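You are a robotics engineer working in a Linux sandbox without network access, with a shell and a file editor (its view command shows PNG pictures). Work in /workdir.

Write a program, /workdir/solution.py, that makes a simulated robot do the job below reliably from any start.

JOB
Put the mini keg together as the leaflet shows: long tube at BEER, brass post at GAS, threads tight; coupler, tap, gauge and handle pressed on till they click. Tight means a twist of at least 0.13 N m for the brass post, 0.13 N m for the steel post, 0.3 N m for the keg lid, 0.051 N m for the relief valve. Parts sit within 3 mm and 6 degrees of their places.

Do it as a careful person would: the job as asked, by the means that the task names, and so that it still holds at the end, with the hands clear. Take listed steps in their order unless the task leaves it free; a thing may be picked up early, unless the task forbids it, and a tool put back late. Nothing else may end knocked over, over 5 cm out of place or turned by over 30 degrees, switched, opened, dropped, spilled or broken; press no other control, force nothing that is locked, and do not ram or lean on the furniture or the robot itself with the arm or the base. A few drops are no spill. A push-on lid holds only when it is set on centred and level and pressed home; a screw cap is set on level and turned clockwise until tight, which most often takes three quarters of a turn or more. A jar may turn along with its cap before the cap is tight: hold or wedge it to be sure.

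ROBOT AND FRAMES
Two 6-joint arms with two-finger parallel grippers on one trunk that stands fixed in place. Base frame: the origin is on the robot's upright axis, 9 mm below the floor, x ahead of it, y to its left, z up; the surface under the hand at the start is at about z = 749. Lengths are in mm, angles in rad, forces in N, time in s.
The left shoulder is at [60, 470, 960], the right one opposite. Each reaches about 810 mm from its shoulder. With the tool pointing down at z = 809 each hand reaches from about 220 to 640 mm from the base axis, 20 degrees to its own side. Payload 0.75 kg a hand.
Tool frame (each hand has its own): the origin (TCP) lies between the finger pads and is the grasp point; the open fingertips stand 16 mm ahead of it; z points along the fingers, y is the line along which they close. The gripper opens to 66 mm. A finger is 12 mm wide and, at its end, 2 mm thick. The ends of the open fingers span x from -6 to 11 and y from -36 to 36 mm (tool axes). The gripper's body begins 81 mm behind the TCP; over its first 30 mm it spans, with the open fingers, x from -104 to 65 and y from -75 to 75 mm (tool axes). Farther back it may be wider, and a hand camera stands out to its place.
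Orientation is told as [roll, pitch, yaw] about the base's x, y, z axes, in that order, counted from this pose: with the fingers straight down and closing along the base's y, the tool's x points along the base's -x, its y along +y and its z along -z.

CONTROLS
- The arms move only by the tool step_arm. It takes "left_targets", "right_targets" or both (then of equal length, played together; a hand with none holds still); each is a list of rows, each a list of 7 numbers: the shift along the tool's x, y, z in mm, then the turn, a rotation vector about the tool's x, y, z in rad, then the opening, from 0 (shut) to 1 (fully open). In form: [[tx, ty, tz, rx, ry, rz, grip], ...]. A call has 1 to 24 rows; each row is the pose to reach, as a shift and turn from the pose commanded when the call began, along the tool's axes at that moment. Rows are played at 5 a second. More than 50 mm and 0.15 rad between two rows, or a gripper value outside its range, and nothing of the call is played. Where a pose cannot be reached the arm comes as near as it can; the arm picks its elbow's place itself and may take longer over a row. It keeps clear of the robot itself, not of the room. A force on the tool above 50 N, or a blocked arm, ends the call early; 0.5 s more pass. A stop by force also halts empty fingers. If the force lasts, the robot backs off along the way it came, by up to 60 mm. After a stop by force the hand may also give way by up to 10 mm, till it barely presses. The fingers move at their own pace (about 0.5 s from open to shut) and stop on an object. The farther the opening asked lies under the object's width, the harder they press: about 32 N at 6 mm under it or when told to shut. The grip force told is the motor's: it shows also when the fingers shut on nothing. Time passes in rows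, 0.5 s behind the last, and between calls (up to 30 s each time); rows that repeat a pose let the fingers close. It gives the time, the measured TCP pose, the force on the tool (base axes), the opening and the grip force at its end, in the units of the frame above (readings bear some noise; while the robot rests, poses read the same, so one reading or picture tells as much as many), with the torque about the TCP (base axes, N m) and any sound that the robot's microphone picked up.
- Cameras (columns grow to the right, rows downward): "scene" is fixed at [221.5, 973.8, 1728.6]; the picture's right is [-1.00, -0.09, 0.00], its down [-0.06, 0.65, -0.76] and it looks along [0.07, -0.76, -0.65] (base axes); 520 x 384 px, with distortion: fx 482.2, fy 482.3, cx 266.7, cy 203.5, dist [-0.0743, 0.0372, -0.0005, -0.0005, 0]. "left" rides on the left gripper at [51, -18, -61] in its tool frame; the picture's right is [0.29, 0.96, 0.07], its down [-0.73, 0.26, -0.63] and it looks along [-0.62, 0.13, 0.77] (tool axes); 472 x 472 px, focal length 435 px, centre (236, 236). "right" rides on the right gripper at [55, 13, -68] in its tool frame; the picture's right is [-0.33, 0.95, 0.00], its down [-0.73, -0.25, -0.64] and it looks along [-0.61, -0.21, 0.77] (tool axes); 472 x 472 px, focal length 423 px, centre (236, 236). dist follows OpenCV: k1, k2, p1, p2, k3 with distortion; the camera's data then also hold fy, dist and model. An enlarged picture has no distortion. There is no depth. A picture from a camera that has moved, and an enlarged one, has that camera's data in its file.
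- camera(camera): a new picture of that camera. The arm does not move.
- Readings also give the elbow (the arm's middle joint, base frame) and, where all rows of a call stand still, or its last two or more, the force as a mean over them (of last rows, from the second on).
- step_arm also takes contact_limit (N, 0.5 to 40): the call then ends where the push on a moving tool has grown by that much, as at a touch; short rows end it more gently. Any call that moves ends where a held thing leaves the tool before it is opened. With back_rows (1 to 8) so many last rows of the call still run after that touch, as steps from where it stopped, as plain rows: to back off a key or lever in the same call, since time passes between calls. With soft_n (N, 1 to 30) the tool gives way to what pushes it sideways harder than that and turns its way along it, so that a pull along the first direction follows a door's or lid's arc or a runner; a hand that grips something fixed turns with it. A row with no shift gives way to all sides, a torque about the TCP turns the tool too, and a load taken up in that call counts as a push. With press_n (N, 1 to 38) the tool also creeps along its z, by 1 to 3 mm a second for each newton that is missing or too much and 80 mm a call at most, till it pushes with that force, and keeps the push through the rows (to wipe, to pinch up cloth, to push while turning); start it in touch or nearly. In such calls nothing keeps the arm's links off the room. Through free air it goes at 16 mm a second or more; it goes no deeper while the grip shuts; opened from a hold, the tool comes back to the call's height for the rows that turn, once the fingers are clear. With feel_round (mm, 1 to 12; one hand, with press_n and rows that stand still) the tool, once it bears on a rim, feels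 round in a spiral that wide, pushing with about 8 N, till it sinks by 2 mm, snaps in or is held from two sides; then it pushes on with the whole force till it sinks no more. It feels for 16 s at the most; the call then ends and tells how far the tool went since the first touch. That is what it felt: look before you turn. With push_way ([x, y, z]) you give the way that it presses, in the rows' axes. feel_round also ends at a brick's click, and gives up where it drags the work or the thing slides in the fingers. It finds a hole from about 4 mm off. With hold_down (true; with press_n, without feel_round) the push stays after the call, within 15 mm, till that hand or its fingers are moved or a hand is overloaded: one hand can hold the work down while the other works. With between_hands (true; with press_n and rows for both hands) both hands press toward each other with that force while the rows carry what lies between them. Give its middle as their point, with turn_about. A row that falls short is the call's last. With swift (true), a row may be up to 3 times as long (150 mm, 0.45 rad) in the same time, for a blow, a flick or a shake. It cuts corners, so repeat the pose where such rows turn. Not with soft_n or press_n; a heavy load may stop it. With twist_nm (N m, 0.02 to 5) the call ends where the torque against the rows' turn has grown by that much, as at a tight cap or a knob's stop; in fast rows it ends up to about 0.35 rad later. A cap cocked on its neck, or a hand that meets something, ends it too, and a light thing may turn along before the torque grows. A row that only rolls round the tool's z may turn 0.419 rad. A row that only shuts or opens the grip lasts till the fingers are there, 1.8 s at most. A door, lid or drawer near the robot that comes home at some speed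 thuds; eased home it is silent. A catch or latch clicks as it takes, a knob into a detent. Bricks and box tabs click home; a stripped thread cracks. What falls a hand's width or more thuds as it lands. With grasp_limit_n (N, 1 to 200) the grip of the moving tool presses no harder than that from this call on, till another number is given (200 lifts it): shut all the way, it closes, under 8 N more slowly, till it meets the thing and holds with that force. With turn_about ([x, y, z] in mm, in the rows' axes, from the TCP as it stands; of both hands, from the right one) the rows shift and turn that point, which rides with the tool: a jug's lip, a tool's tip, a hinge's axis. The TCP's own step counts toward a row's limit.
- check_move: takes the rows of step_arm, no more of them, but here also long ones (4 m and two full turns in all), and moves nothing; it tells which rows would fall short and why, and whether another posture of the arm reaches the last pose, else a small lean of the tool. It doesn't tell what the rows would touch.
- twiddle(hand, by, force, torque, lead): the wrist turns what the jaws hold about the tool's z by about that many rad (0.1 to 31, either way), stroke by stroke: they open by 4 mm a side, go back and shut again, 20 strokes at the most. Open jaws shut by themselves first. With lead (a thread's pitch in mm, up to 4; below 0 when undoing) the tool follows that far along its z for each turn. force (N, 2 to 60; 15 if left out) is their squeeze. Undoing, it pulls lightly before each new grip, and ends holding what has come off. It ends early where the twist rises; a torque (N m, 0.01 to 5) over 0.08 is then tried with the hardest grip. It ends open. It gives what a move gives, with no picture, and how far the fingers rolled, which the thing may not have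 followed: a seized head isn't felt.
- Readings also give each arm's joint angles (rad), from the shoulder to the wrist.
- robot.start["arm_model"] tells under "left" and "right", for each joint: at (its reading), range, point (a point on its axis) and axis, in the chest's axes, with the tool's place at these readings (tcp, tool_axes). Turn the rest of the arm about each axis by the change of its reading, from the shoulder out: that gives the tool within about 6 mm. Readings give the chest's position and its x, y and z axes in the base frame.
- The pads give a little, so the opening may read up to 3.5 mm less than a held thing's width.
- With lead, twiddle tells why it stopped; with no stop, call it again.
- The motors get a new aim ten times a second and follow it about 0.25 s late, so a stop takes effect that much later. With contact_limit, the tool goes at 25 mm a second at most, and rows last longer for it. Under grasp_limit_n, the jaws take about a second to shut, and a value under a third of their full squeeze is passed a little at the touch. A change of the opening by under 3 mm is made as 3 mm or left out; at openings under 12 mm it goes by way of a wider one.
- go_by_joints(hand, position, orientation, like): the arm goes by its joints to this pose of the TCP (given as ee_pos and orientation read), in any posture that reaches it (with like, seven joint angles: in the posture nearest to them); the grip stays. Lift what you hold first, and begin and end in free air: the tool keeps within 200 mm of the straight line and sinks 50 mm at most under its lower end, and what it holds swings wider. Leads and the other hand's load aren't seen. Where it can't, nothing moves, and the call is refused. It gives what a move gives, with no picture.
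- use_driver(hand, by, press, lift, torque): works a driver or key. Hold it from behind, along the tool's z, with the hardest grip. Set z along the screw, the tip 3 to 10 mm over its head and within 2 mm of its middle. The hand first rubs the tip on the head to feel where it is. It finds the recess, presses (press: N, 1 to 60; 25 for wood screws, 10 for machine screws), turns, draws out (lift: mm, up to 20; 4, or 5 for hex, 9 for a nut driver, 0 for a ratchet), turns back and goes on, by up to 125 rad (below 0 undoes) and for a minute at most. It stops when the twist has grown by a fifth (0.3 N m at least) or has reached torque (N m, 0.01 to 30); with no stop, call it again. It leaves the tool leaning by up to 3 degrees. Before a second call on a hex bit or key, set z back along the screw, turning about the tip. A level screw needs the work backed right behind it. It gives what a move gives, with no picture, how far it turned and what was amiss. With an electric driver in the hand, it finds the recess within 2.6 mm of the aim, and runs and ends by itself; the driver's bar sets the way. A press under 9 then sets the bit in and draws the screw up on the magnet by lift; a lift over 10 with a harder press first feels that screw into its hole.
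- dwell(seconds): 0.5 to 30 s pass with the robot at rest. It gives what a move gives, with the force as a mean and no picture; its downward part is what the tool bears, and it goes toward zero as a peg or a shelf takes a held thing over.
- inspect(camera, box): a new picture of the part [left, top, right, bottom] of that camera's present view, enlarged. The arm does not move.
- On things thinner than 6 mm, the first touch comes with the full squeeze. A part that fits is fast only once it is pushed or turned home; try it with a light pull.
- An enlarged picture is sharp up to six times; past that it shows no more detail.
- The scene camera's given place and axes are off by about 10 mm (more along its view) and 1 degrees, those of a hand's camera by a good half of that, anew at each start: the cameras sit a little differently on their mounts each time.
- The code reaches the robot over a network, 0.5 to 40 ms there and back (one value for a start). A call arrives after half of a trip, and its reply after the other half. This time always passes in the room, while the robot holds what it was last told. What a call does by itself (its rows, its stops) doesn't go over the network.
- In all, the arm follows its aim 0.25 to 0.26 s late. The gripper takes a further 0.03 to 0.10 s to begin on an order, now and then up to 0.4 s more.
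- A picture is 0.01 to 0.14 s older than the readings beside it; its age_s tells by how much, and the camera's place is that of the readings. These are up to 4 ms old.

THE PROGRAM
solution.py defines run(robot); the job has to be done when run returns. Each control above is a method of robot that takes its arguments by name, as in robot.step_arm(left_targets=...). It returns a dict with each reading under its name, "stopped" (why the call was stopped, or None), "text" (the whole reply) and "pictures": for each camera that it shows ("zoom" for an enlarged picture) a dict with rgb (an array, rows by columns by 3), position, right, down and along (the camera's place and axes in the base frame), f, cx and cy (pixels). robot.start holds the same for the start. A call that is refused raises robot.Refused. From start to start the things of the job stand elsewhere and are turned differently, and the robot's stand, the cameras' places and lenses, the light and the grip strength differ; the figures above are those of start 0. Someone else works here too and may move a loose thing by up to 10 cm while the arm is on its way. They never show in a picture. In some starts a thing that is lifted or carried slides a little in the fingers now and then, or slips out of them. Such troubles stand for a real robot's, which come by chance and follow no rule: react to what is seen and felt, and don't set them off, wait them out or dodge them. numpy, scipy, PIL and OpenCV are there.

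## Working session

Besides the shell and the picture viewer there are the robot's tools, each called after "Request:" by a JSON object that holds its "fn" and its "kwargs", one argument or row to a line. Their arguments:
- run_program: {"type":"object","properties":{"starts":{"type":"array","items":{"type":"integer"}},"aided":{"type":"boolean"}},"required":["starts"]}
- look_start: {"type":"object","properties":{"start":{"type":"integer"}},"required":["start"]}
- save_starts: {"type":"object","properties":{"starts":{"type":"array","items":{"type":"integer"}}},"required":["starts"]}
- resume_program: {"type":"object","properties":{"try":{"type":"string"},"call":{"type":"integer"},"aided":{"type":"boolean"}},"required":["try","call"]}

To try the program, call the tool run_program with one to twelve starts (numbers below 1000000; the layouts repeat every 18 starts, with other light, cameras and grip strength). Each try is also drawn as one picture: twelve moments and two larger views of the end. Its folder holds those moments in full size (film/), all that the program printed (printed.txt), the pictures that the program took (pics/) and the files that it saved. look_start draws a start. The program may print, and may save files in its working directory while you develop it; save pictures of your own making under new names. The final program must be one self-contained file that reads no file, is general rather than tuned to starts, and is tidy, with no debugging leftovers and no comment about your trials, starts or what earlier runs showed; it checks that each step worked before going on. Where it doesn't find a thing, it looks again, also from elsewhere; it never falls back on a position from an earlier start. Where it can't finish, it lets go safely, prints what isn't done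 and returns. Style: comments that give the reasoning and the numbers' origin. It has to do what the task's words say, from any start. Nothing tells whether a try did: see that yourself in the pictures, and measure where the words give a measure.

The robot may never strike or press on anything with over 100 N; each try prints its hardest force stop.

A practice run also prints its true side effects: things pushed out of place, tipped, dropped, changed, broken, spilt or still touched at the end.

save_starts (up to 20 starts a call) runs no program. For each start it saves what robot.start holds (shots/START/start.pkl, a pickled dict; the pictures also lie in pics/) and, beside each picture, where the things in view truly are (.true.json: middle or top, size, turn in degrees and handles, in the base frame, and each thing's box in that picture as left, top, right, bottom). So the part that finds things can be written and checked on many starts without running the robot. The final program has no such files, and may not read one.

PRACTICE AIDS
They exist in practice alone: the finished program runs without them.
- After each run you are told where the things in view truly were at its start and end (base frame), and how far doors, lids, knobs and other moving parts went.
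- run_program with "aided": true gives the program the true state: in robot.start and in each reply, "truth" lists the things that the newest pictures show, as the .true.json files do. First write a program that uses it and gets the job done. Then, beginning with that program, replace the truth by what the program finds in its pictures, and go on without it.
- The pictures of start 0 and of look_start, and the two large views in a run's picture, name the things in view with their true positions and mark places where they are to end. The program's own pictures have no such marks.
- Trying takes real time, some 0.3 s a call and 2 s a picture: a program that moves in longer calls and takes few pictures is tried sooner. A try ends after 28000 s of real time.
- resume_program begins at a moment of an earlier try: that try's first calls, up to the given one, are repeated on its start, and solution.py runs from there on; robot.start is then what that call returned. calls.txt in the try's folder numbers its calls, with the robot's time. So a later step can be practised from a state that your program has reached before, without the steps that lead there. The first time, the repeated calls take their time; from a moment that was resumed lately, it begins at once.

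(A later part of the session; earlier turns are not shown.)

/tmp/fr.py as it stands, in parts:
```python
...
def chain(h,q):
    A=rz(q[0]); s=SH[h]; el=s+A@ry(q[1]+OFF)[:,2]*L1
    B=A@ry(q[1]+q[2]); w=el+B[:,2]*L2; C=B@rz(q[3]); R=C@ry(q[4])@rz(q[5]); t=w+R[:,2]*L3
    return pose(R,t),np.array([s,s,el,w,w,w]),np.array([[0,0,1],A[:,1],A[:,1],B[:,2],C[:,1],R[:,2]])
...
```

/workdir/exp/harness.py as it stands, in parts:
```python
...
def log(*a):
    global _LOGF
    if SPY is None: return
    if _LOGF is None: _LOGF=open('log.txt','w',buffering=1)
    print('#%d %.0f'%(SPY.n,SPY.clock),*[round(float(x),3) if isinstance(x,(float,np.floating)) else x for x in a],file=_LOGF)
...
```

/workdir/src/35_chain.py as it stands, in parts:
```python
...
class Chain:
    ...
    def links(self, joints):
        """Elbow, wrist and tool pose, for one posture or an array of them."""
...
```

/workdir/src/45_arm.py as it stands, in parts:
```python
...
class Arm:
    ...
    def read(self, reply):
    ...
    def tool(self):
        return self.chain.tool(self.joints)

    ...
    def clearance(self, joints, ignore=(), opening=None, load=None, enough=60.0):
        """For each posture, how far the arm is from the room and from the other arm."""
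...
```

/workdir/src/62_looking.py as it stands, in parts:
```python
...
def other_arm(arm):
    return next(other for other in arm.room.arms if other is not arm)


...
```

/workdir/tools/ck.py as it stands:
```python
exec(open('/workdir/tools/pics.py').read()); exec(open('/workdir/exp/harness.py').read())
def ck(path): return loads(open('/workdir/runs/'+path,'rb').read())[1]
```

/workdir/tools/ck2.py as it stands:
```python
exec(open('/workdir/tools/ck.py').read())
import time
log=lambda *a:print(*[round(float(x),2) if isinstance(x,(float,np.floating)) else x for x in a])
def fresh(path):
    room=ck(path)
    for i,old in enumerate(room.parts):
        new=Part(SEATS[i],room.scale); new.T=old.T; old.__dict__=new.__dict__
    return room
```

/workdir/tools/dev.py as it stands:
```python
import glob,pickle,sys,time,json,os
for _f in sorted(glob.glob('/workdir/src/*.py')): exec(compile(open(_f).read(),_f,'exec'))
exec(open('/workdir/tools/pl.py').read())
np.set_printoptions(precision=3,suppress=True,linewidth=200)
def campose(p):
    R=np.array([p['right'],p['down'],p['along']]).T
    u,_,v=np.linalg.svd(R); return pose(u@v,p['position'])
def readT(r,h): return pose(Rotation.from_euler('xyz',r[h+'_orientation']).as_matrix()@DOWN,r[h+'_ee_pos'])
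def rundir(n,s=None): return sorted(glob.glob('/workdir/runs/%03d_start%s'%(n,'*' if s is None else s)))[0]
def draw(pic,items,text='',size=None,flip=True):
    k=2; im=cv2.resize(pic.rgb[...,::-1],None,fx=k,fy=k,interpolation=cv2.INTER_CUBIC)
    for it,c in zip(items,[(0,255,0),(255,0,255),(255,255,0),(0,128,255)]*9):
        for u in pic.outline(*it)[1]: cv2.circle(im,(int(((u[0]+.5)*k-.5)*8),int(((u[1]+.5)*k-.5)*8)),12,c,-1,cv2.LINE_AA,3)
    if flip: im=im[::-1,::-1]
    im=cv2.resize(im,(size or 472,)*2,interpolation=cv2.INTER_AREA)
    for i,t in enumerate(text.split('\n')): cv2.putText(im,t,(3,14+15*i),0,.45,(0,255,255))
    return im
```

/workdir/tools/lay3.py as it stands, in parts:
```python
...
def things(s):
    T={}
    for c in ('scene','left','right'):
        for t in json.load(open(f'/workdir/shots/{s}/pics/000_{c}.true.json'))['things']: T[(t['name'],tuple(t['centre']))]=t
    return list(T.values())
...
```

```bash
cd /workdir && python3 - <<'E'
import pickle,numpy as np
for s in (0,2,4,8,9,7):
    calls,looks=pickle.load(open('runs/036_start%d/calls.pkl'%s,'rb'))
    last=None; out=[]
    for n,name,k,r in calls:
        T={t['name']:t for t in r.get('truth') or []}
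        if 'mini keg' in T:
            v=tuple((T[x]['yaw'],T[x]['centre'][2]) if x in T else None for x in('mini keg','keg lid','relief valve'))
            v=(v[0][0],)+v[1:]
            if v!=last and name in('inspect','camera') and v[1] and v[1][1]>850 and abs(T['keg lid']['centre'][0]-T['mini keg']['centre'][0])<2: out.append('%d:%s'%(n,' '.join(str(x) for x in v).replace('.0','')))
            last=v
    print(s,' | '.join(out))
E
```

```text
0 147:-116 (-110, 927) (-124, 758)
2 
4 189:-19 (69, 927) (175, 741) | 190:-19 (69, 927) None | 197:-19 (70, 911) (175, 741) | 198:-19 (70, 911) None | 205:-19 (70, 903) (175, 741) | 206:-19 (70, 903) None | 346:-47 (170, 896) (175, 741) | 383:-47 (170, 896) (177, 923)
8 176:-3 (78, 910) (34, 743)
9 357:-44 (-79, 913) (50, 941) | 359:-44 (-79, 913) (50, 940) | 367:-44 (-79, 913) (49, 941) | 377:-44 (-79, 913) (50, 941)
7 132:-175 (-144, 930) (-104, 745) | 249:-179 (-52, 914) (61, 943) | 259:-179 (-52, 914) (60, 944) | 260:-179 (-52, 914) (61, 944)
```

```bash
cd /workdir && python3 tools/pics.py 036:2 5 310 120-230 262-270 && echo ok
```

```text
21
ok
```

View /tmp/m.png

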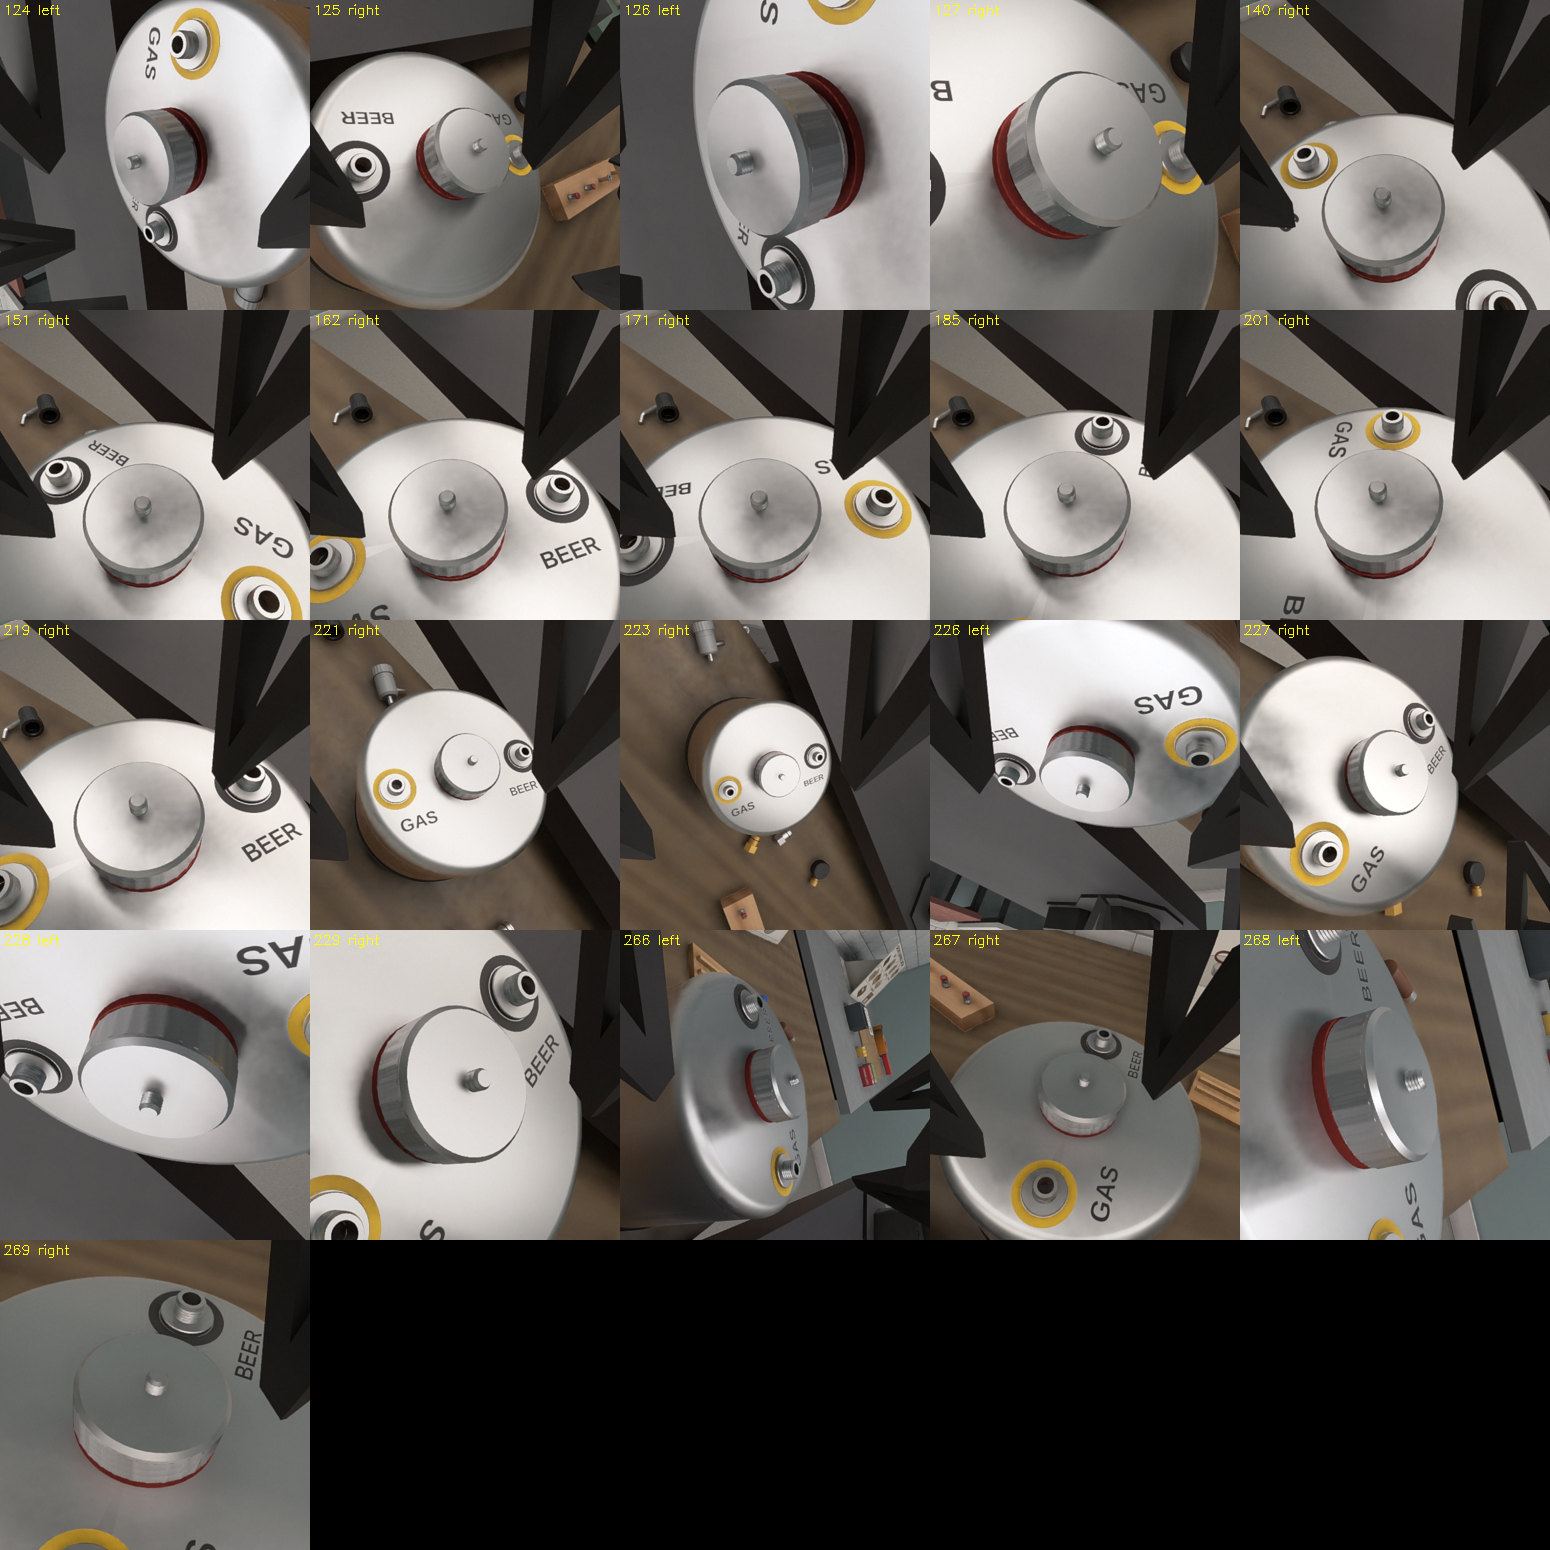

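```bash
cd /workdir && cat > tools/L <<'E'
#!/bin/bash
# L RUN START FROM TO
awk -v a=$3 -v b=$4 '{n=substr($1,2)+0} n>=a&&n<=b' /workdir/runs/$1_start$2/log.txt | sed -E 's/  */ /g; s/\[ /[/g; s/ \]/]/g; s/^(#[0-9]+) [0-9]+/\1/; s/([0-9]+\.[0-9]{2})[0-9]+/\1/g' | cut -c1-150
E
chmod +x tools/L; tools/L 036 6 0 24; tools/L 036 6 50 116 | grep -v "aim\|keg 0"; echo; tools/L 036 9 0 80 | grep -v "aim\|haul"
```

```text
#0 stand [290. -80. 896.81] 0.0 1.13 inf []
#0 drag keg right [-108.05 3.27 0. 0. 0. 0.] 8 8 tilt 0.0
#3 keg 0.69 317.97 [-0.27 -0.04 -0.00]
#5 aim [0.78 0.5 1.02]
#7 aim [0.06 0.07 0.45]
#8 in [-0.39 0.24 0.23]
#9 relaxed [0.03 0.30 -0.42]
#10 squeeze keg 47.1 48.81 [0.19 -0.20 0.00]
#11 haul [9.89 -3.25 1.90 -0.00 -0.01 -0.02] [13.4 8.1 -0.3] [0.45 -0.24 -0.26]
#12 haul [12.73 -4.96 6.29 0.00 -0.02 -0.01] [14.1 6.6 -0.3] [-0.05 -0.34 0.]
#13 haul [15.41 -6.35 11.33 0.00 -0.03 -0.00] [12.5 4.9 3.3] [-0.39 -0.33 0.14]
#14 haul [16.71 -7.24 15.56 0.00 -0.04 0.00] [13.6 3.3 5.8] [-0.72 -0.29 0.21]
#15 haul [18.29 -7.35 18.75 0.01 -0.04 0.00] [13. 3.3 7.9] [-0.89 -0.38 0.24]
#16 haul [17.88 -7.33 21.53 0.01 -0.04 0.00] [11.7 1.1 11.] [-0.9 -0.33 0.23]
#17 haul [20.82 -5.92 22.17 0.02 -0.05 -0.00] [11.8 -1.8 22.7] [-0.92 -0.19 0.1]
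#18 haul [18.16 -4.39 23.14 0.02 -0.05 -0.01] [9. -1.1 23.6] [-0.93 -0.26 0.11]
#23 keg 0.80 332.82 [0.05 0.00 0.]
#23 stand [290. -80. 896.81] 0.0 1.09 inf []
#23 drag keg right [-102.94 4.69 0. 0. 0. 0.] 7 7 tilt 0.0
#53 in [-0.47 0.25 -0.86]
#54 relaxed [0.24 0.45 -1.45]
#55 squeeze keg 49.0 48.81 [-0.40 0.19 0.07]
#56 haul [10.34 -4.07 1.33 -0.00 -0.01 -0.02] [12.9 7. -3.9] [0.36 -0.31 -0.28]
#57 haul [12.83 -4.05 6.86 0.01 -0.02 -0.03] [14.5 7.6 -1.8] [0.2 -0.42 -0.21]
#58 haul [15.12 -1.94 11.86 0.02 -0.03 -0.03] [13.3 6.4 -0.6] [0.74 -0.77 -0.29]
#59 haul [16.26 -1.34 17.33 0.03 -0.04 -0.03] [14.7 9. 3.7] [0.7 -0.72 -0.31]
#60 haul [15.79 0.48 21.65 0.04 -0.04 -0.03] [14.4 8.4 4.9] [0.72 -0.73 -0.24]
#61 haul [14.84 2.21 24.98 0.05 -0.05 -0.02] [13. 8.6 8.] [0.72 -0.75 -0.19]
#62 haul [15.87 3.90 25.64 0.05 -0.05 -0.01] [10.9 5.5 22.1] [0.57 -0.73 -0.02]
#67 stand [300. -80. 896.81] 0.0 0.66 0.92 []
#68 TRUTH keg [([330.0, -82.0, 828.0], -12.0, 0, [742.0, 914.0])]
#69 CHECKPOINT keg 69
#69 ===== seal
#69 stand [300. -80. 896.81] 0.0 0.66 0.92 []
#73 examine seal 0.50 [0.62 0.54 0.90] [-0.24 -0.1 -0.12] [0.01 0.00 1.]
#73 plan seal right 2.29 True tilt 0.0 4.83 [331.37 -85.45 915.62] 1.0
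#75 relook 0.71 175.94 [-0.10 -0.40 -0.49 -0.00 0.00 -0.]
#80 in [-0.97 1.10 -0.34]
#81 relaxed [-2.23 0.96 -0.13]
#82 squeeze seal 4.6 4.83 [1.63 -0.46 -0.17]
#90 in hand 0.29 345.92 0.45 [-1.85 0.15 -8.51 -0.02 0.10 0.00] [-1.71 -0.90 29.82]
#90 sits [3.31 29.82 0.10 -2.87]
#98 in hand 0.32 338.44 0.49 [-0.06 0.15 -0.29 -0.02 0.01 0.] [0.08 0.31 21.77]
#98 sits [0.25 21.77 0.03 -2.88]
#99 lower [-1.15 -0.33 -8.92] 0.0 [2.2 3.4 0.]
#103 in hand 0.48 292.86 0.68 [0.28 0.02 5.82 0.08 0. 0.00] [-0.68 -0.44 14.62]
#103 sits [1.00 14.62 0.07 -2.87]
#113 on seat seal 0.60 252.26 0.93 [3.29 7.10 0.35 0.06]
#113 TROUBLE the seal does not sit on its seat 
#116 stand [300. -80. 896.81] 0.0 0.66 0.91 []
#116 TROUBLE no grasp brings the seal to its place 

#0 stand [330. -70. 895.77] 1.04 4.84 inf ['gauge', 'valve']
#5 examine gauge 0.50 [0.73 0.53 0.94] [0.02 0.17 -0.05] [0.00 1. -0.00]
#5 plan gauge right 3.16 True tilt 1.57 39.95 [446.95 -525. 754.55] 0.0
#8 relook 0.75 173.28 [-0.12 -0.16 -0.44 -0.00 -0.00 0.00]
#13 in [0.04 -0.58 -0.24]
#14 relaxed [-0.68 -1.54 -0.67]
#15 squeeze gauge 38.5 39.95 [1.17 0.82 0.24]
#16 >> step_arm stopped in row 6 (right hand): the held thing left the tool; the commanded pose is now the measured one {'stopped in row 6 (right hand
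#16 TROUBLE the right arm was stopped: stopped in row 6 (right hand): the held thing left the tool; the commanded pose is now the measured one 
#21 keg 0.84 354.55 [-0.00 -0.01 0.00]
#21 stand [330. -70. 895.77] 1.04 3.63 inf ['valve']
#26 examine valve 0.48 [0.46 0.58 0.75] [0.04 0.4 0.10] [-1. -0.00 0.02]
#26 plan valve left 3.13 True tilt 1.57 18.87 [550. 463.03 755.03] 0.0
#28 relook 0.7 96.50 [0.19 0.20 -0.20 0.00 -0.00 -0.00]
#33 in [-0.58 0.06 -0.81]
#34 relaxed [-0.48 0.05 -1.29]
#35 squeeze valve 17.6 18.87 [0.07 -0.31 0.00]
#39 in hand 0.58 97.94 0.77 [-0.21 0.41 -0.49 0.01 -0. 0.01] [-435.98 -47.96 -104.92]
#42 lower [0.28 -0.57 4.14] 3.64 [1.5 0.1 1.6]
#43 lower [-0.03 -0.74 0.15] 0.0 [1.1 -0.3 1.3]
#44 lower [-0.04 -0.75 -0.34] -2.0 [-0.8 0.7 3.9]
#45 lower [0.49 -0.81 -0.45] -4.0 [-1.8 -0.1 8.6]
#49 stand [330. -70. 895.77] 1.04 2.43 inf []
#49 drag keg right [-187.03 -71.95 0. 0. 0. 1.04] 14 14 tilt 0.52
#52 keg 0.71 411.70 [0.34 0.15 -0.00]
#57 in [0.08 -0.18 -0.97]
#58 relaxed [0.89 0.53 -0.71]
#59 squeeze keg 46.1 47.48 [-0.58 -0.88 -1.03]
#74 >> go_by_joints None {'heard': 'thud'}
#78 keg 0.82 386.01 [0.01 -0.00 0.]
#78 stand [330. -70. 895.77] 0.0 0.60 0.61 []
#79 TRUTH keg [([330.0, -75.0, 830.0], -41.0, 0, [746.0, 913.0])]
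#80 CHECKPOINT keg 80
#80 ===== seal
#80 stand [330. -70. 895.77] 0.0 0.60 0.61 []
```

```bash
cd /workdir && for s in 0 1 2 4 7 8 9; do echo "--- $s"; tools/L 036 $s 0 999 | awk '/===== seal/,/===== lid/' | grep -E "squeeze|in hand|lower|on seat|TROUBLE|push" | cut -c1-110; done; python3 tools/pics.py 036:6 4 380 89-90 97-98 102-103 112-113 -o
```

```text
--- 0
#69 squeeze seal 4.8 4.51 [-0.11 0.40 -0.00]
#76 in hand 0.35 324.40 0.59 [-0.27 -1.22 -7.47 -0.13 0.00 -0.00] [0.37 0.75 32.09]
#83 in hand 0.64 310.26 0.71 [0.20 -1.20 3.03 -0.05 -0.11 -0.00] [1.69 0.72 38.82]
#90 in hand 0.65 303.06 0.65 [-0.09 -0.11 0.19 -0.00 -0.00 0.] [-0.23 0.53 37.59]
#98 in hand 0.66 305.82 0.71 [0.03 -0.05 -0.05 -0. -0.00 0.] [-0.02 0.01 21.89]
#99 lower [-0.21 -0.05 -0.88] 0.0 [1.3 1.9 2.6]
#100 lower [-0.06 -0.30 -1.28] -2.88 [0.1 -0.8 10.9]
#101 lower [0.02 -0.29 -1.36] -4.88 [-0.8 -4.4 18.5]
#105 in hand 0.63 305.91 0.68 [-0.03 -0.08 0.23 -0.00 -0.00 0.00] [0.29 -0.08 16.37]
#115 on seat seal 0.70 156.99 0.82 [0.54 -0.46 0.00 2.61]
--- 1
#39 squeeze seal 4.1 4.86 [0.07 0.22 -0.01]
#46 in hand 0.25 285.65 0.43 [-0.26 1.74 -1.07 0.02 -0.04 -0.00] [-2.11 1.46 35.35]
#54 in hand 0.42 300.93 0.69 [1.17 -0.8 -1.99 0.02 -0.07 0.00] [0.92 1.26 20.04]
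#64 in hand 0.41 306.87 0.69 [0.54 0.04 -1.87 0.02 -0.07 0.00] [-0.22 0.27 20.26]
#65 lower [-0.83 -0.56 -1.24] 0.0 [-4.6 -5.6 2.]
#66 lower [-0.76 -0.47 -1.27] -3.24 [-1.2 -1.7 5.6]
#67 lower [-0.40 -0.44 -1.68] -5.24 [-3.8 -4.4 8.1]
#71 in hand 0.47 290.16 0.71 [0.98 -0.56 -0.33 0.00 -0.01 0.00] [0.85 0.34 15.63]
#81 on seat seal 0.64 167.53 0.87 [0.48 -0.44 0.01 0.25]
--- 2
#35 squeeze seal 4.6 4.52 [0.39 -0.42 0.07]
#42 in hand 0.39 273.87 0.70 [0.6 -1.25 -1.10 -0.02 0.06 -0.00] [-0.72 2.46 41.37]
#52 in hand 0.65 305.00 0.83 [0.16 -1.64 -2.08 -0.07 0.05 -0.00] [1.51 0.84 19.50]
#60 in hand 0.65 296.94 0.81 [-0.23 -0.03 0.10 -0.00 0.00 0.00] [0.11 -0.27 22.16]
#61 lower [1.03 -0.69 -0.51] 0.0 [0.2 1. 2.1]
#62 lower [1.15 -0.43 -0.74] -2.51 [-0.8 -0.8 8.4]
#63 lower [1.40 -0.01 -0.76] -4.51 [-1.7 -1.2 9.1]
#67 in hand 0.65 298.94 0.79 [-0.06 0.01 0.19 -0.00 0. 0.] [0.33 1.17 16.93]
#77 on seat seal 0.72 157.65 0.90 [0.48 -0.46 0.00 2.87]
--- 4
#46 squeeze seal 5.0 4.64 [0.00 -0.00 -0.00]
#53 in hand 0.48 196.51 0.74 [-0.94 -0.08 -2.95 -0.08 0.07 0.00] [-0.28 3.43 36.26]
#67 in hand 0.50 193.93 0.79 [-0.20 -0.17 -0.78 -0.01 0.01 0.] [0.11 -0.31 20.95]
#68 lower [-0.73 -0.73 -2.18] 0.0 [0.7 1.9 2.4]
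#69 lower [-0.14 0.44 -2.80] -4.18 [-2.1 -2. 7.9]
#73 in hand 0.52 175.14 0.80 [0.53 -0.22 0.05 -0.01 0.01 -0.00] [-0.03 -0.23 14.83]
#83 on seat seal 0.71 153.46 0.91 [0.49 -0.44 0.00 -0.53]
--- 7
#73 squeeze seal 5.4 5.04 [0.00 -0.10 0.1]
#80 in hand 0.31 221.98 0.54 [-2.00 1.15 -2.05 -0.05 0.01 0.01] [2.02 -0.71 36.02]
#88 in hand 0.47 242.06 0.75 [0.17 -0.46 -2.12 -0.03 0.06 -0.00] [0.07 0.37 19.77]
#89 lower [1.07 -0.63 -2.56] 0.0 [1.5 2.2 11.9]
#93 in hand 0.48 210.30 0.74 [-0.33 -0.12 -0.42 -0.01 0.03 0.00] [-0.60 0.81 14.83]
#103 on seat seal 0.66 163.40 0.89 [0.28 -0.49 0.01 2.09]
--- 8
#68 squeeze seal 4.7 4.58 [-0.19 -0.00 -0.01]
#76 in hand 0.30 326.08 0.51 [-1.37 -0.15 -8.53 -0.00 0.12 -0.00] [-1.76 -0.12 29.71]
#83 in hand 0.35 329.17 0.57 [-0.47 -1.34 5.06 0.02 0.01 -0.00] [-0.97 -0.90 43.48]
#91 in hand 0.52 316.77 0.66 [-0.26 0.82 -1.97 0.04 0.08 0.00] [-0.44 0.95 19.59]
#101 in hand 0.53 322.55 0.68 [-0.09 0.10 0.01 0.00 0.00 0.00] [0.15 0.05 21.72]
#102 TROUBLE the right arm was refused a move: it found no way there; nothing moved 
#113 in hand 0.52 323.03 0.70 [-0.01 0.01 0.23 0.00 0.00 0.00] [0.60 -2.63 35.95]
#123 in hand 0.52 318.50 0.71 [-0.11 0.03 -0.03 0. 0.00 0.] [0.00 -0.35 21.73]
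#124 lower [-0.32 -0.31 -0.89] 0.0 [0.9 0. 2.1]
#125 lower [-0.19 -0.20 -1.22] -2.89 [-0.8 0.1 11.1]
#126 lower [-0.18 -0.11 -1.27] -4.89 [-2.1 -1.3 13.3]
#130 in hand 0.52 319.52 0.68 [-0.11 -0.04 0.27 -0.00 -0.00 -0.00] [-0.42 -0.11 16.51]
#140 on seat seal 0.65 165.11 0.89 [1.10 -0.42 0.00 2.35]
--- 9
#93 squeeze seal 4.7 4.70 [-0.69 -0.41 -0.23]
#100 in hand 0.28 244.07 0.60 [-0.95 0.36 -2.36 -0.03 0.05 0.00] [0.29 -0.26 37.68]
#110 in hand 0.40 266.19 0.66 [1.25 -2.18 -6.97 0.02 0.03 -0.01] [2.50 -1.09 15.55]
#115 in hand 0.37 262.32 0.71 [-4.58 2.49 4.55 -0.15 -0.01 0.01] [-1.82 -2.91 35.05]
#122 in hand 0.63 241.75 0.95 [2.92 -1.51 -0.44 0.02 0.11 -0.01] [2.51 3.01 36.72]
#132 in hand 0.63 246.98 0.92 [0.21 -0.01 -0.61 0.00 0.00 -0.] [-0.08 0.10 21.18]
#133 lower [-0.00 -0.23 -0.54] 0.0 [-0.1 1. 2.5]
#134 lower [-0.31 -0.32 -2.54] -2.54 [0.2 1.3 2.2]
#138 in hand 0.62 212.16 0.94 [-0.05 0.08 0.14 0.00 0.00 0.00] [-0.07 -0.38 15.2]
#148 on seat seal 0.72 158.68 0.89 [0.24 -0.39 0.00 1.05]
8
```

View /tmp/m.png

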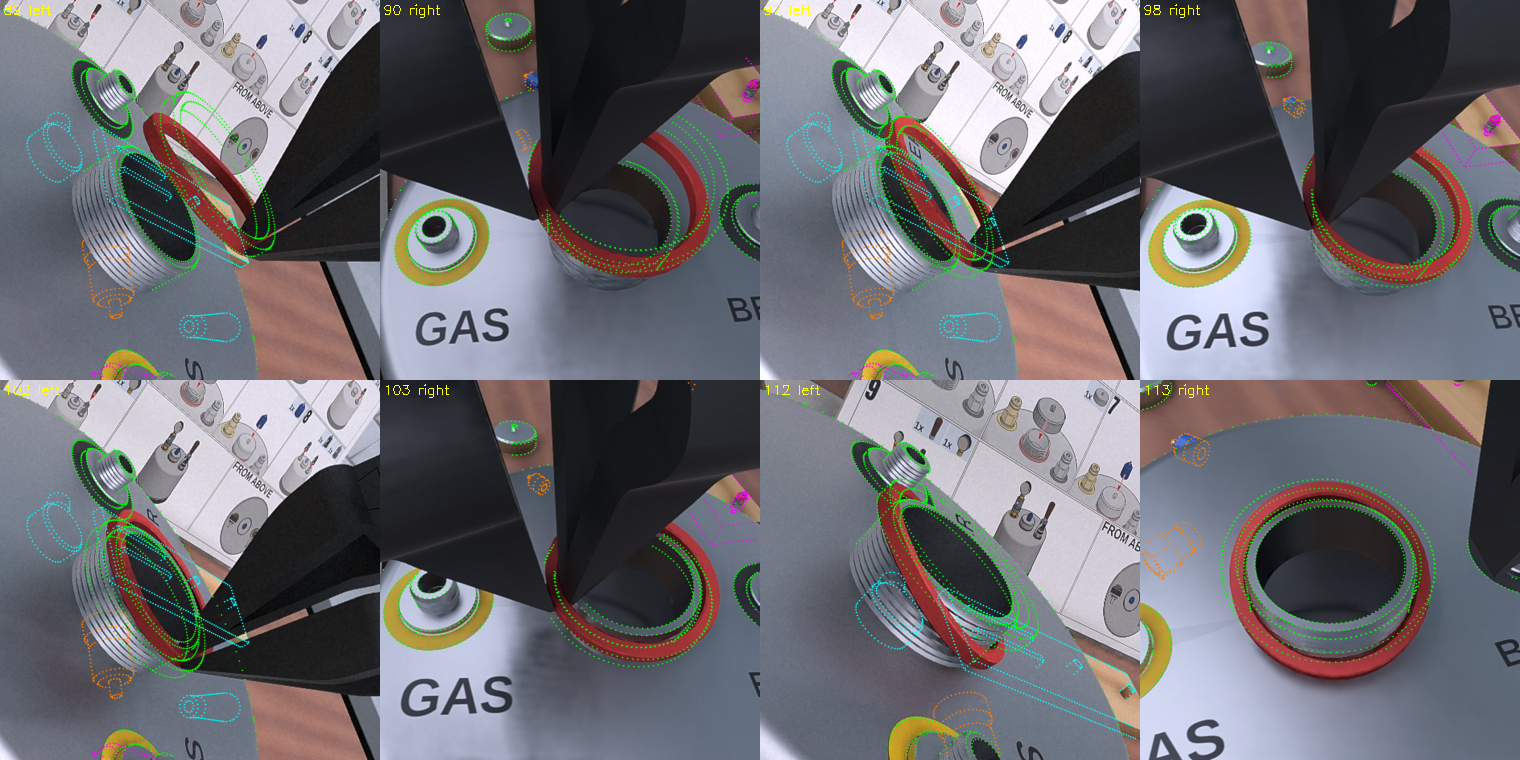

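```bash
cd /workdir && tools/L 036 1 83 175 | grep -v "aim\|keg 0"; tools/L 036 9 150 175 | grep -v "aim\|keg 0"; python3 - <<'E'
import pickle,numpy as np
np.set_printoptions(precision=2,suppress=True,linewidth=200)
calls,looks=pickle.load(open('runs/036_start8/calls.pkl','rb'))
for n,name,k,r in calls:
    if 96<=n<=97 or 103<=n<=103 or 293<=n<=299: print(n,name,[(a,len(b)) for a,b in k.items() if 'targets' in a],r.get('left_joint angles'),r.get('right_joint angles'),[ (a[:60],str(b)[:150]) for a,b in r.items() if 'allow' in a or 'row' in a])
E
```

```text
#83 CHECKPOINT p6 83
#83 ===== lid
#83 stand [310. -120. 895.32] 0.0 1.30 1.37 []
#88 examine lid 0.47 [0.75 0.47 1.] [1.19 -0.68 -0.02] [0.00 0.01 1.]
#88 plan lid left 4.64 True tilt 0.34 60.09 [316.74 -121.73 905.59] 1.0
#90 relook 0.56 256.93 [-0.49 0.07 -0.61 -0.00 0.01 0.00]
#95 in [-0.76 0.00 -0.60]
#96 relaxed [-0.84 0.22 -0.91]
#97 squeeze lid 59.2 60.09 [0.1 -0.00 -0.]
#105 in hand 0.58 414.79 1.0 [-0.32 0.66 0.79 0. -0.01 0.] [-1.82 -0.65 34.91]
#105 sits [2.01 34.91 0.01 -2.88]
#119 in hand 0.60 422.41 1.0 [0.31 0.10 0.11 -0.01 -0.01 -0.00] [-0.32 -0.07 18.96]
#119 sits [0.34 18.96 0.01 -2.88]
#120 lower [0.42 0.56 10.24] 5.23 [2.1 -5.2 -2.1]
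#124 in hand 0.59 422.33 1.0 [-0.05 0.01 0.01 -0.00 0.00 0.] [-0.39 0.25 18.99]
#124 sits [0.50 18.99 0.01 -2.87]
#125 lower [0.23 0.44 10.25] 5.25 [2.6 -6.3 -1.2]
#126 lower [0.41 -0.13 9.35] 3.25 [4.2 -10.1 -0.7]
#130 in hand 0.61 422.34 1.0 [-0.01 -0.05 -0.01 0.00 0. 0.] [0.15 0.39 18.14]
#130 sits [0.47 18.14 0.01 -2.87]
#131 lower [0.43 -0.03 9.24] 4.34 [-1.3 2.8 -4.7]
#132 lower [0.43 -0.13 9.34] 2.34 [2.8 -8.3 -0.4]
#136 in hand 0.60 422.32 1.0 [0.01 -0.01 0.04 -0.00 -0.00 -0.] [0.25 0.42 18.18]
#136 sits [0.55 18.18 0.01 -2.87]
#137 lower [1.49 0.07 9.47] 4.38 [1.6 -6. -1.7]
#141 in hand 0.59 421.88 1.0 [-0.00 0.10 -0.08 0. -0. -0.] [-0.02 1.28 18.19]
#141 sits [1.40 18.19 0.01 -2.87]
#155 in hand 0.61 408.11 1.0 [0.11 -0.45 0.63 -0.01 -0.01 0.00] [-0.23 0.26 19.28]
#155 sits [0.39 19.28 0.02 -2.87]
#156 lower [1.52 -0.15 29.01] 5.57 [-4.8 10.5 -4.2]
#160 in hand 0.58 404.34 1.0 [-0.15 0.00 -0.19 0.00 0. 0.] [0.47 1.12 36.16]
#160 sits [1.89 36.16 0.03 -2.87]
#174 in hand 0.61 405.08 1.0 [0.16 0.23 -0. -0.01 -0.01 -0.] [-0.53 0.24 19.00]
#174 sits [0.62 19.00 0.01 -2.87]
#174 TROUBLE the left arm does not reach the work 
#150 CHECKPOINT p6 150
#150 ===== lid
#150 stand [330. -70. 895.77] 0.0 0.60 0.62 []
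#155 examine lid 0.43 [0.77 0.43 0.99] [-0.25 0.12 -0.40] [0.01 0.01 1.]
#155 plan lid left 3.75 True tilt 0.17 58.14 [332.48 -71.45 905.70] 1.0
#157 relook 0.39 255.56 [0.45 0.71 -0.64 -0.00 0.00 -0.]
#162 in [-0.57 -0.40 -0.73]
#163 relaxed [-0.37 -0.52 -1.23]
#164 squeeze lid 56.5 58.14 [0. 0. 0.]
#172 in hand 0.54 393.41 1.0 [0.26 0.34 -1.67 -0.2 -0.01 0.] [-2.08 -0.12 27.74]
#172 sits [1.82 27.74 0.19 1.81]
#173 TROUBLE the left arm does not reach the work 
96 go_by_joints [] [0.651, 0.25, 0.0, 2.147, 1.709, 1.19, -0.539] [1.199, 0.394, 0.0, 1.503, -0.25, 1.292, 0.003] []
97 go_by_joints [] [0.651, 0.25, 0.0, 2.147, 1.709, 1.19, -0.539] [1.204, 0.403, 0.0, 1.511, -0.258, 1.278, 0.009] []
103 step_arm [('right_targets', 2)] [0.651, 0.25, 0.0, 2.147, 1.709, 1.19, -0.539] [1.204, 0.403, 0.0, 1.511, -0.26, 1.276, 0.009] [("right joints allow a turn about the tool's z of", '[2.967, -2.967]')]
293 step_arm [('right_targets', 5)] [0.145, -0.559, 0.0, 2.0, 0.003, 1.3, -0.003] [1.04, 0.41, 0.0, 1.438, -0.007, 1.351, 2.971] [("right joints allow a turn about the tool's z of", '[0.0, -5.934]')]
294 inspect [] None None []
295 step_arm [('right_targets', 9)] [0.145, -0.559, 0.0, 2.0, 0.003, 1.3, -0.003] [1.22, 0.295, 0.0, 1.23, -0.134, 1.368, 2.44] [("right joints allow a turn about the tool's z of", '[0.524, -5.411]')]
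296 inspect [] None None []
297 step_arm [('right_targets', 6)] [0.145, -0.559, 0.0, 2.0, 0.003, 1.3, -0.003] [1.157, 0.45, 0.0, 1.262, -0.166, 1.421, 2.409] [("right joints allow a turn about the tool's z of", '[0.524, -5.411]')]
298 step_arm [('left_targets', 24)] [0.222, -1.436, 0.0, 2.011, 0.293, 1.253, -0.093] [1.157, 0.45, 0.0, 1.262, -0.166, 1.421, 2.409] [("left joints allow a turn about the tool's z of", '[2.793, -3.142]')]
299 step_arm [('left_targets', 24)] [0.452, -1.443, 0.0, 2.0, 0.433, 1.297, -0.389] [1.157, 0.45, 0.0, 1.262, -0.166, 1.421, 2.409] [("left joints allow a turn about the tool's z of", '[2.618, -3.316]')]
```

```bash
cd /workdir && python3 - <<'E'
exec(open('/workdir/tools/ck2.py').read())
def state(run,cp,n):
    room=ck(run+'/ck_%s.pkl'%cp); calls,looks=pickle.load(open('runs/%s/calls.pkl'%run,'rb'))
    r=[c[3] for c in calls if c[0]<=n and 'left_ee_pos' in c[3]][-1]
    for a in room.arms: a.read(r)
    return room
room=state('036_start8','keg',97)
for a in room.arms: print(a.side,a.joints,a.tool[:3,3],a.chain.links(a.joints)[:2],a.clearance(a.joints,room.things+['table'],enough=200.),a.clearance(a.joints,room.things[1:]+['table',other_arm(a)],enough=200.))
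for n in (115,120,151,156): print(state('036_start1','keg',n).arms[0].joints)
print(state('036_start9','keg',170).arms[0].joints)
# smallest arm-arm gap at accepted hops
for s in (0,1,2,4,6,7,8,9):
    run='036_start%d'%s; room=ck(run+'/ck_keg.pkl'); calls,looks=pickle.load(open('runs/%s/calls.pkl'%run,'rb')); g=[]
    for n,name,k,r in calls:
        if name=='go_by_joints':
            for a in room.arms: a.read(r)
            g.append((round(float(a.clearance(a.joints,room.things+['table'],enough=200.)[0])),n))
    print(s,sorted(g)[:3])
E
```

```text
left [-0.651  0.25   2.146 -1.71   1.191  0.539] [260.771  79.029 963.251] (array([ 162.784,  386.624, 1235.9  ]), array([ 322.637,  262.323, 1014.747])) [12.666] [75.919]
right [ 1.205  0.402  1.513 -0.26   1.276  0.011] [266.572 -59.114 916.406] (array([ 121.504, -308.409, 1212.44 ]), array([ 222.563,  -44.544, 1111.192])) [12.666] [55.48]
[-1.172  0.915  0.581  0.049  1.294  2.818]
[-1.172  0.916  0.579  0.051  1.295  2.814]
[-1.17   0.942  0.526  0.044  1.335  2.817]
[-1.165  0.932  0.489  0.033  1.361  2.82 ]
[-1.06   0.895  0.54  -0.151  1.545 -2.687]
0 [(53, 242), (55, 255), (102, 91)]
1 [(85, 47), (88, 55), (91, 48)]
2 [(43, 44), (44, 43), (44, 45)]
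4 [(34, 193), (34, 202), (34, 203)]
6 [(31, 99), (34, 92), (34, 94)]
7 [(58, 146), (58, 147), (58, 148)]
8 [(13, 93), (13, 95), (13, 97)]
9 [(53, 183), (55, 184), (55, 353)]
```

```bash
cd /workdir && cat tools/pics.py; sed -n 60,184p src/30_picture.py
```

```text
#!/usr/bin/env python3
"""pics.py RUN[:start] cols size calls... [-o] -> /tmp/m.png ; pictures by CALL number (a-b ranges); -o overlays the model as believed at the time"""
exec(open('/workdir/tools/dev.py').read())
def load_run(spec):
    d=rundir(*map(int,str(spec).split(':'))); calls,looks=pickle.load(open(d+'/calls.pkl','rb'))
    files=sorted(glob.glob(d+'/pics/*_zoom.png'),key=lambda f:int(os.path.basename(f).split('_')[0]))
    ns=[c[0] for c in calls if c[1]=='inspect']; F=dict(zip(ns,files[-len(ns):] if ns else []))
    return d,{c[0]:c for c in calls},looks,F
def get_pic(looks,F,n):
    L=looks[n]; p=Picture(dict(rgb=cv2.imread(F[n])[...,::-1].copy(),f=L['f'],cx=L['centre'][0]+.5,cy=L['centre'][1]+.5),L['camera'])
    for finger in fingers(L['width']): p.cover(apply(L['tool'],np.vstack([finger[:4],finger[:4]+1.4*(finger[4:]-finger[:4])])))
    return p
if __name__=='__main__' and 'pics.py' in sys.argv[0]:
    d,C,looks,F=load_run(sys.argv[1]); ims=[]
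    for a in sys.argv[4:]:
        if a=='-o': continue
        r=list(map(int,a.split('-')))
        for n in sorted(F):
            if r[0]<=n<=r[-1] and n in looks:
                L=looks[n]; p=get_pic(looks,F,n); it=[(placed(SHAPES[k],np.eye(4),L['scale']),T) for k,T,h in L['things'] if k in SHAPES] if '-o' in sys.argv else []
                ims.append(draw(p,it,'%d %s'%(n,L['side']),int(sys.argv[3])))
    grid(ims,int(sys.argv[2])); print(len(ims))
        rows = rows[unhidden(lifted, eye, shape) & unhidden(apply(T, lifted), self.eye, others)]
        points = apply(T, rows[:, :3])
        pixels = self.project(points)
        along = (self.project(apply(T, rows[:, :3] + 0.05 * rows[:, 3:6])) - pixels) / 0.05
        shortened = np.minimum(norm(along) * norm(points - self.eye) / self.f, 1)  # edges seen end-on count less
        return points, pixels, unit(along)[:, ::-1] * [1, -1], rows[:, 9] * shortened

    def nearest_edges(self, pixels, normals, reach):
        """For each pixel, the offset along its normal to the likeliest edge, and that edge's clarity."""
        half = int(2.5 * reach) + 2
        steps = np.arange(-half, half + 1)
        grid = (pixels[:, None] + steps[:, None] * normals[:, None]).astype(np.float32)
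        gx, gy = (cv2.remap(slope, grid, None, cv2.INTER_LINEAR) for slope in self.slopes)
        nx, ny = normals[:, 0, None, None], normals[:, 1, None, None]
        across, along = norm(gx * nx + gy * ny), norm(gx * ny - gy * nx)
        left, mid, right = across[:, :-2], across[:, 1:-1], across[:, 2:]
        strength = np.maximum(mid - 1.5 * along[:, 1:-1], 0) * (mid >= left) * (mid > right) * self.shows(grid[:, 1:-1])
        clarity = strength ** 2 / (strength ** 2 + 2.0 ** 2)  # grain gives slopes of about 1 level a pixel
        best = np.argmax(clarity * strength ** 0.3 * np.exp(-0.5 * (steps[1:-1] / reach) ** 2), 1)
        pick = np.arange(len(pixels)), best
        bend = np.minimum(left[pick] - 2 * mid[pick] + right[pick], -1e-6)
        return steps[1:-1][best] + np.clip(0.5 * (left[pick] - right[pick]) / bend, -0.5, 0.5), clarity[pick]

    def edge_maps(self, cell):
        """Edge clarity for eight directions on a grid of that many pixels; unseen places are indifferent."""
        if cell not in self.cache:
            gx, gy = self.slopes
            xx, xy, yy = ((a * b).sum(2) for a, b in ((gx, gx), (gx, gy), (gy, gy)))
            maps = []
            for angle in np.arange(8) * np.pi / 8:
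                c, s = float(np.cos(angle)), float(np.sin(angle))
                across = np.maximum(c * c * xx + 2 * c * s * xy + s * s * yy, 0)
                strength = np.maximum(np.sqrt(across) - 2 * np.sqrt(np.abs(xx + yy - across)), 0)
                clarity = cv2.dilate(strength ** 2 / (strength ** 2 + 3.0 ** 2), np.ones((cell | 1, cell | 1), np.uint8))
                clarity[self.free == 0] = UNSEEN
                maps.append(self.coarse(clarity, cell))
            self.cache[cell] = np.array([np.pad(layer, FARTHEST_SLIDE + 1, constant_values=UNSEEN) for layer in maps])
        return self.cache[cell]

    def coarse(self, image, cell):
        columns, rows = self.size // cell
        return cv2.resize(image[:rows * cell, :columns * cell], (columns, rows), interpolation=cv2.INTER_AREA)

    def pull(self, points, normals):
        """How fast each point's pixel moves along its normal when the point moves."""
        local = apply(inv(self.camera), points)
        rate = np.c_[normals, -(normals * local[:, :2]).sum(1) / local[:, 2]] * (self.f / local[:, 2:])
        return rate @ self.camera[:3, :3].T


class Fit:
    """A fitted pose, the share of its outline that lies on edges, and what the pictures tell of it."""

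    def __init__(self, T, score=0.0, count=0, information=np.zeros((6, 6))):
        self.T, self.score, self.count, self.information = T, score, count, information


def spread(shift, turn, axes=np.eye(3)):
    """Information matrix of a pose known to these deviations along and about the axes."""
    both = np.kron(np.eye(2), axes)
    return both @ np.diag(np.r_[np.ones(3) * shift, np.ones(3) * turn] ** -2.0) @ both.T


def fit_outline(pictures, shape, T, prior, others=(), reaches=(5, 3, 2, 1.3, 1, 1), expected=None):
    """Move the shape till its outline lies on the pictures' edges.

    The search narrows over the rounds (reaches, in pixels). The prior holds the
    pose near the expected one in the directions that the pictures leave open.
    """
    expected = T if expected is None else expected
    result = Fit(T)
    for reach in reaches:
        rates, offsets, weights, total = [], [], [], 0.0
        for picture in pictures:
            points, pixels, normals, weight = picture.outline(shape(picture) if callable(shape) else shape, T, others)
            if len(points):
                offset, clarity = picture.nearest_edges(pixels, normals, reach)
                pull = picture.pull(points, normals)
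                rates.append(np.c_[pull, np.cross(points - T[:3, 3], pull)])
                offsets.append(offset)
                weights.append(weight * clarity)
                total += weight.sum()
        if total < 5:
            return Fit(T)
        rates, offsets, weights = np.vstack(rates), np.concatenate(offsets), np.concatenate(weights)
        step, away = np.zeros(6), difference(T, expected)
        for width in (1.5 * reach, 0.8 * reach, 0.5 * reach):
            w = weights / (1 + ((offsets - rates @ step) / width) ** 2) ** 2
            information = rates.T @ (rates * w[:, None]) / reach ** 2
            step = np.linalg.solve(information + prior, rates.T @ (w * offsets) / reach ** 2 - prior @ away)
        T = nudged(T, step)
        score = weights @ np.exp(-0.5 * (offsets - rates @ step) ** 2) / total
        result = Fit(T, score, total, information)
    return result


def slide_scores(picture, shape, T, reach, others, cell):
    """How well the outline lies on edges when it is slid over the picture, by up to reach cells each way."""
    _, pixels, normals, weights = picture.outline(shape, T, others, gap_px=1.6 * cell)
    if weights.sum() < 4:
        return np.full((2 * reach + 1,) * 2, UNSEEN, np.float32)
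    layers = np.round(np.arctan2(normals[:, 1], normals[:, 0]) * 8 / np.pi).astype(int) % 8
    windows = np.lib.stride_tricks.sliding_window_view(picture.edge_maps(cell), (2 * reach + 1,) * 2, axis=(1, 2))
    columns, rows = ((pixels + 0.5) // cell).astype(int).T + FARTHEST_SLIDE + 1 - reach
    return np.tensordot((weights / weights.sum()).astype(np.float32), windows[layers, rows, columns], 1)


def slide(picture, shape, T, reach_mm, others=(), cell=3, keep=1):
    """Slide the outline over the picture. Gives the best scores with their shifts in pixels."""
    reach = int(min(reach_mm / picture.mm_per_pixel(T[:3, 3]) / cell + 1, FARTHEST_SLIDE))
    scores = slide_scores(picture, shape, T, reach, others, cell)
    rows, columns = np.nonzero(scores == cv2.dilate(scores, np.ones((5, 5), np.uint8)))
    order = np.argsort(1e-5 * np.hypot(rows - reach, columns - reach) - scores[rows, columns])[:keep]
    return [(scores[rows[i], columns[i]], cell * np.array([columns[i] - reach, rows[i] - reach])) for i in order]


def locate(pictures, shape, T, reach_mm, prior, others=()):
    """Fit a shape that may lie up to reach_mm from T. The first picture is the one that is searched."""
    first, best = pictures[0], Fit(T)
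    cell = int(np.clip(reach_mm / first.mm_per_pixel(T[:3, 3]) / 10, 3, 6))
    for _, shift in slide(first, shape(first) if callable(shape) else shape, T, reach_mm, others, cell, keep=2):
        start = shifted(T, first.camera[:3, :2] @ shift * first.mm_per_pixel(T[:3, 3]))
        for reaches in ((4, 3, 2, 1.3, 1, 1), (12, 9, 6, 4, 3, 2, 1.3, 1, 1)):
            best = max(best, fit_outline(pictures, shape, start, prior, others, reaches, T), key=lambda fit: fit.score)
    return best
```

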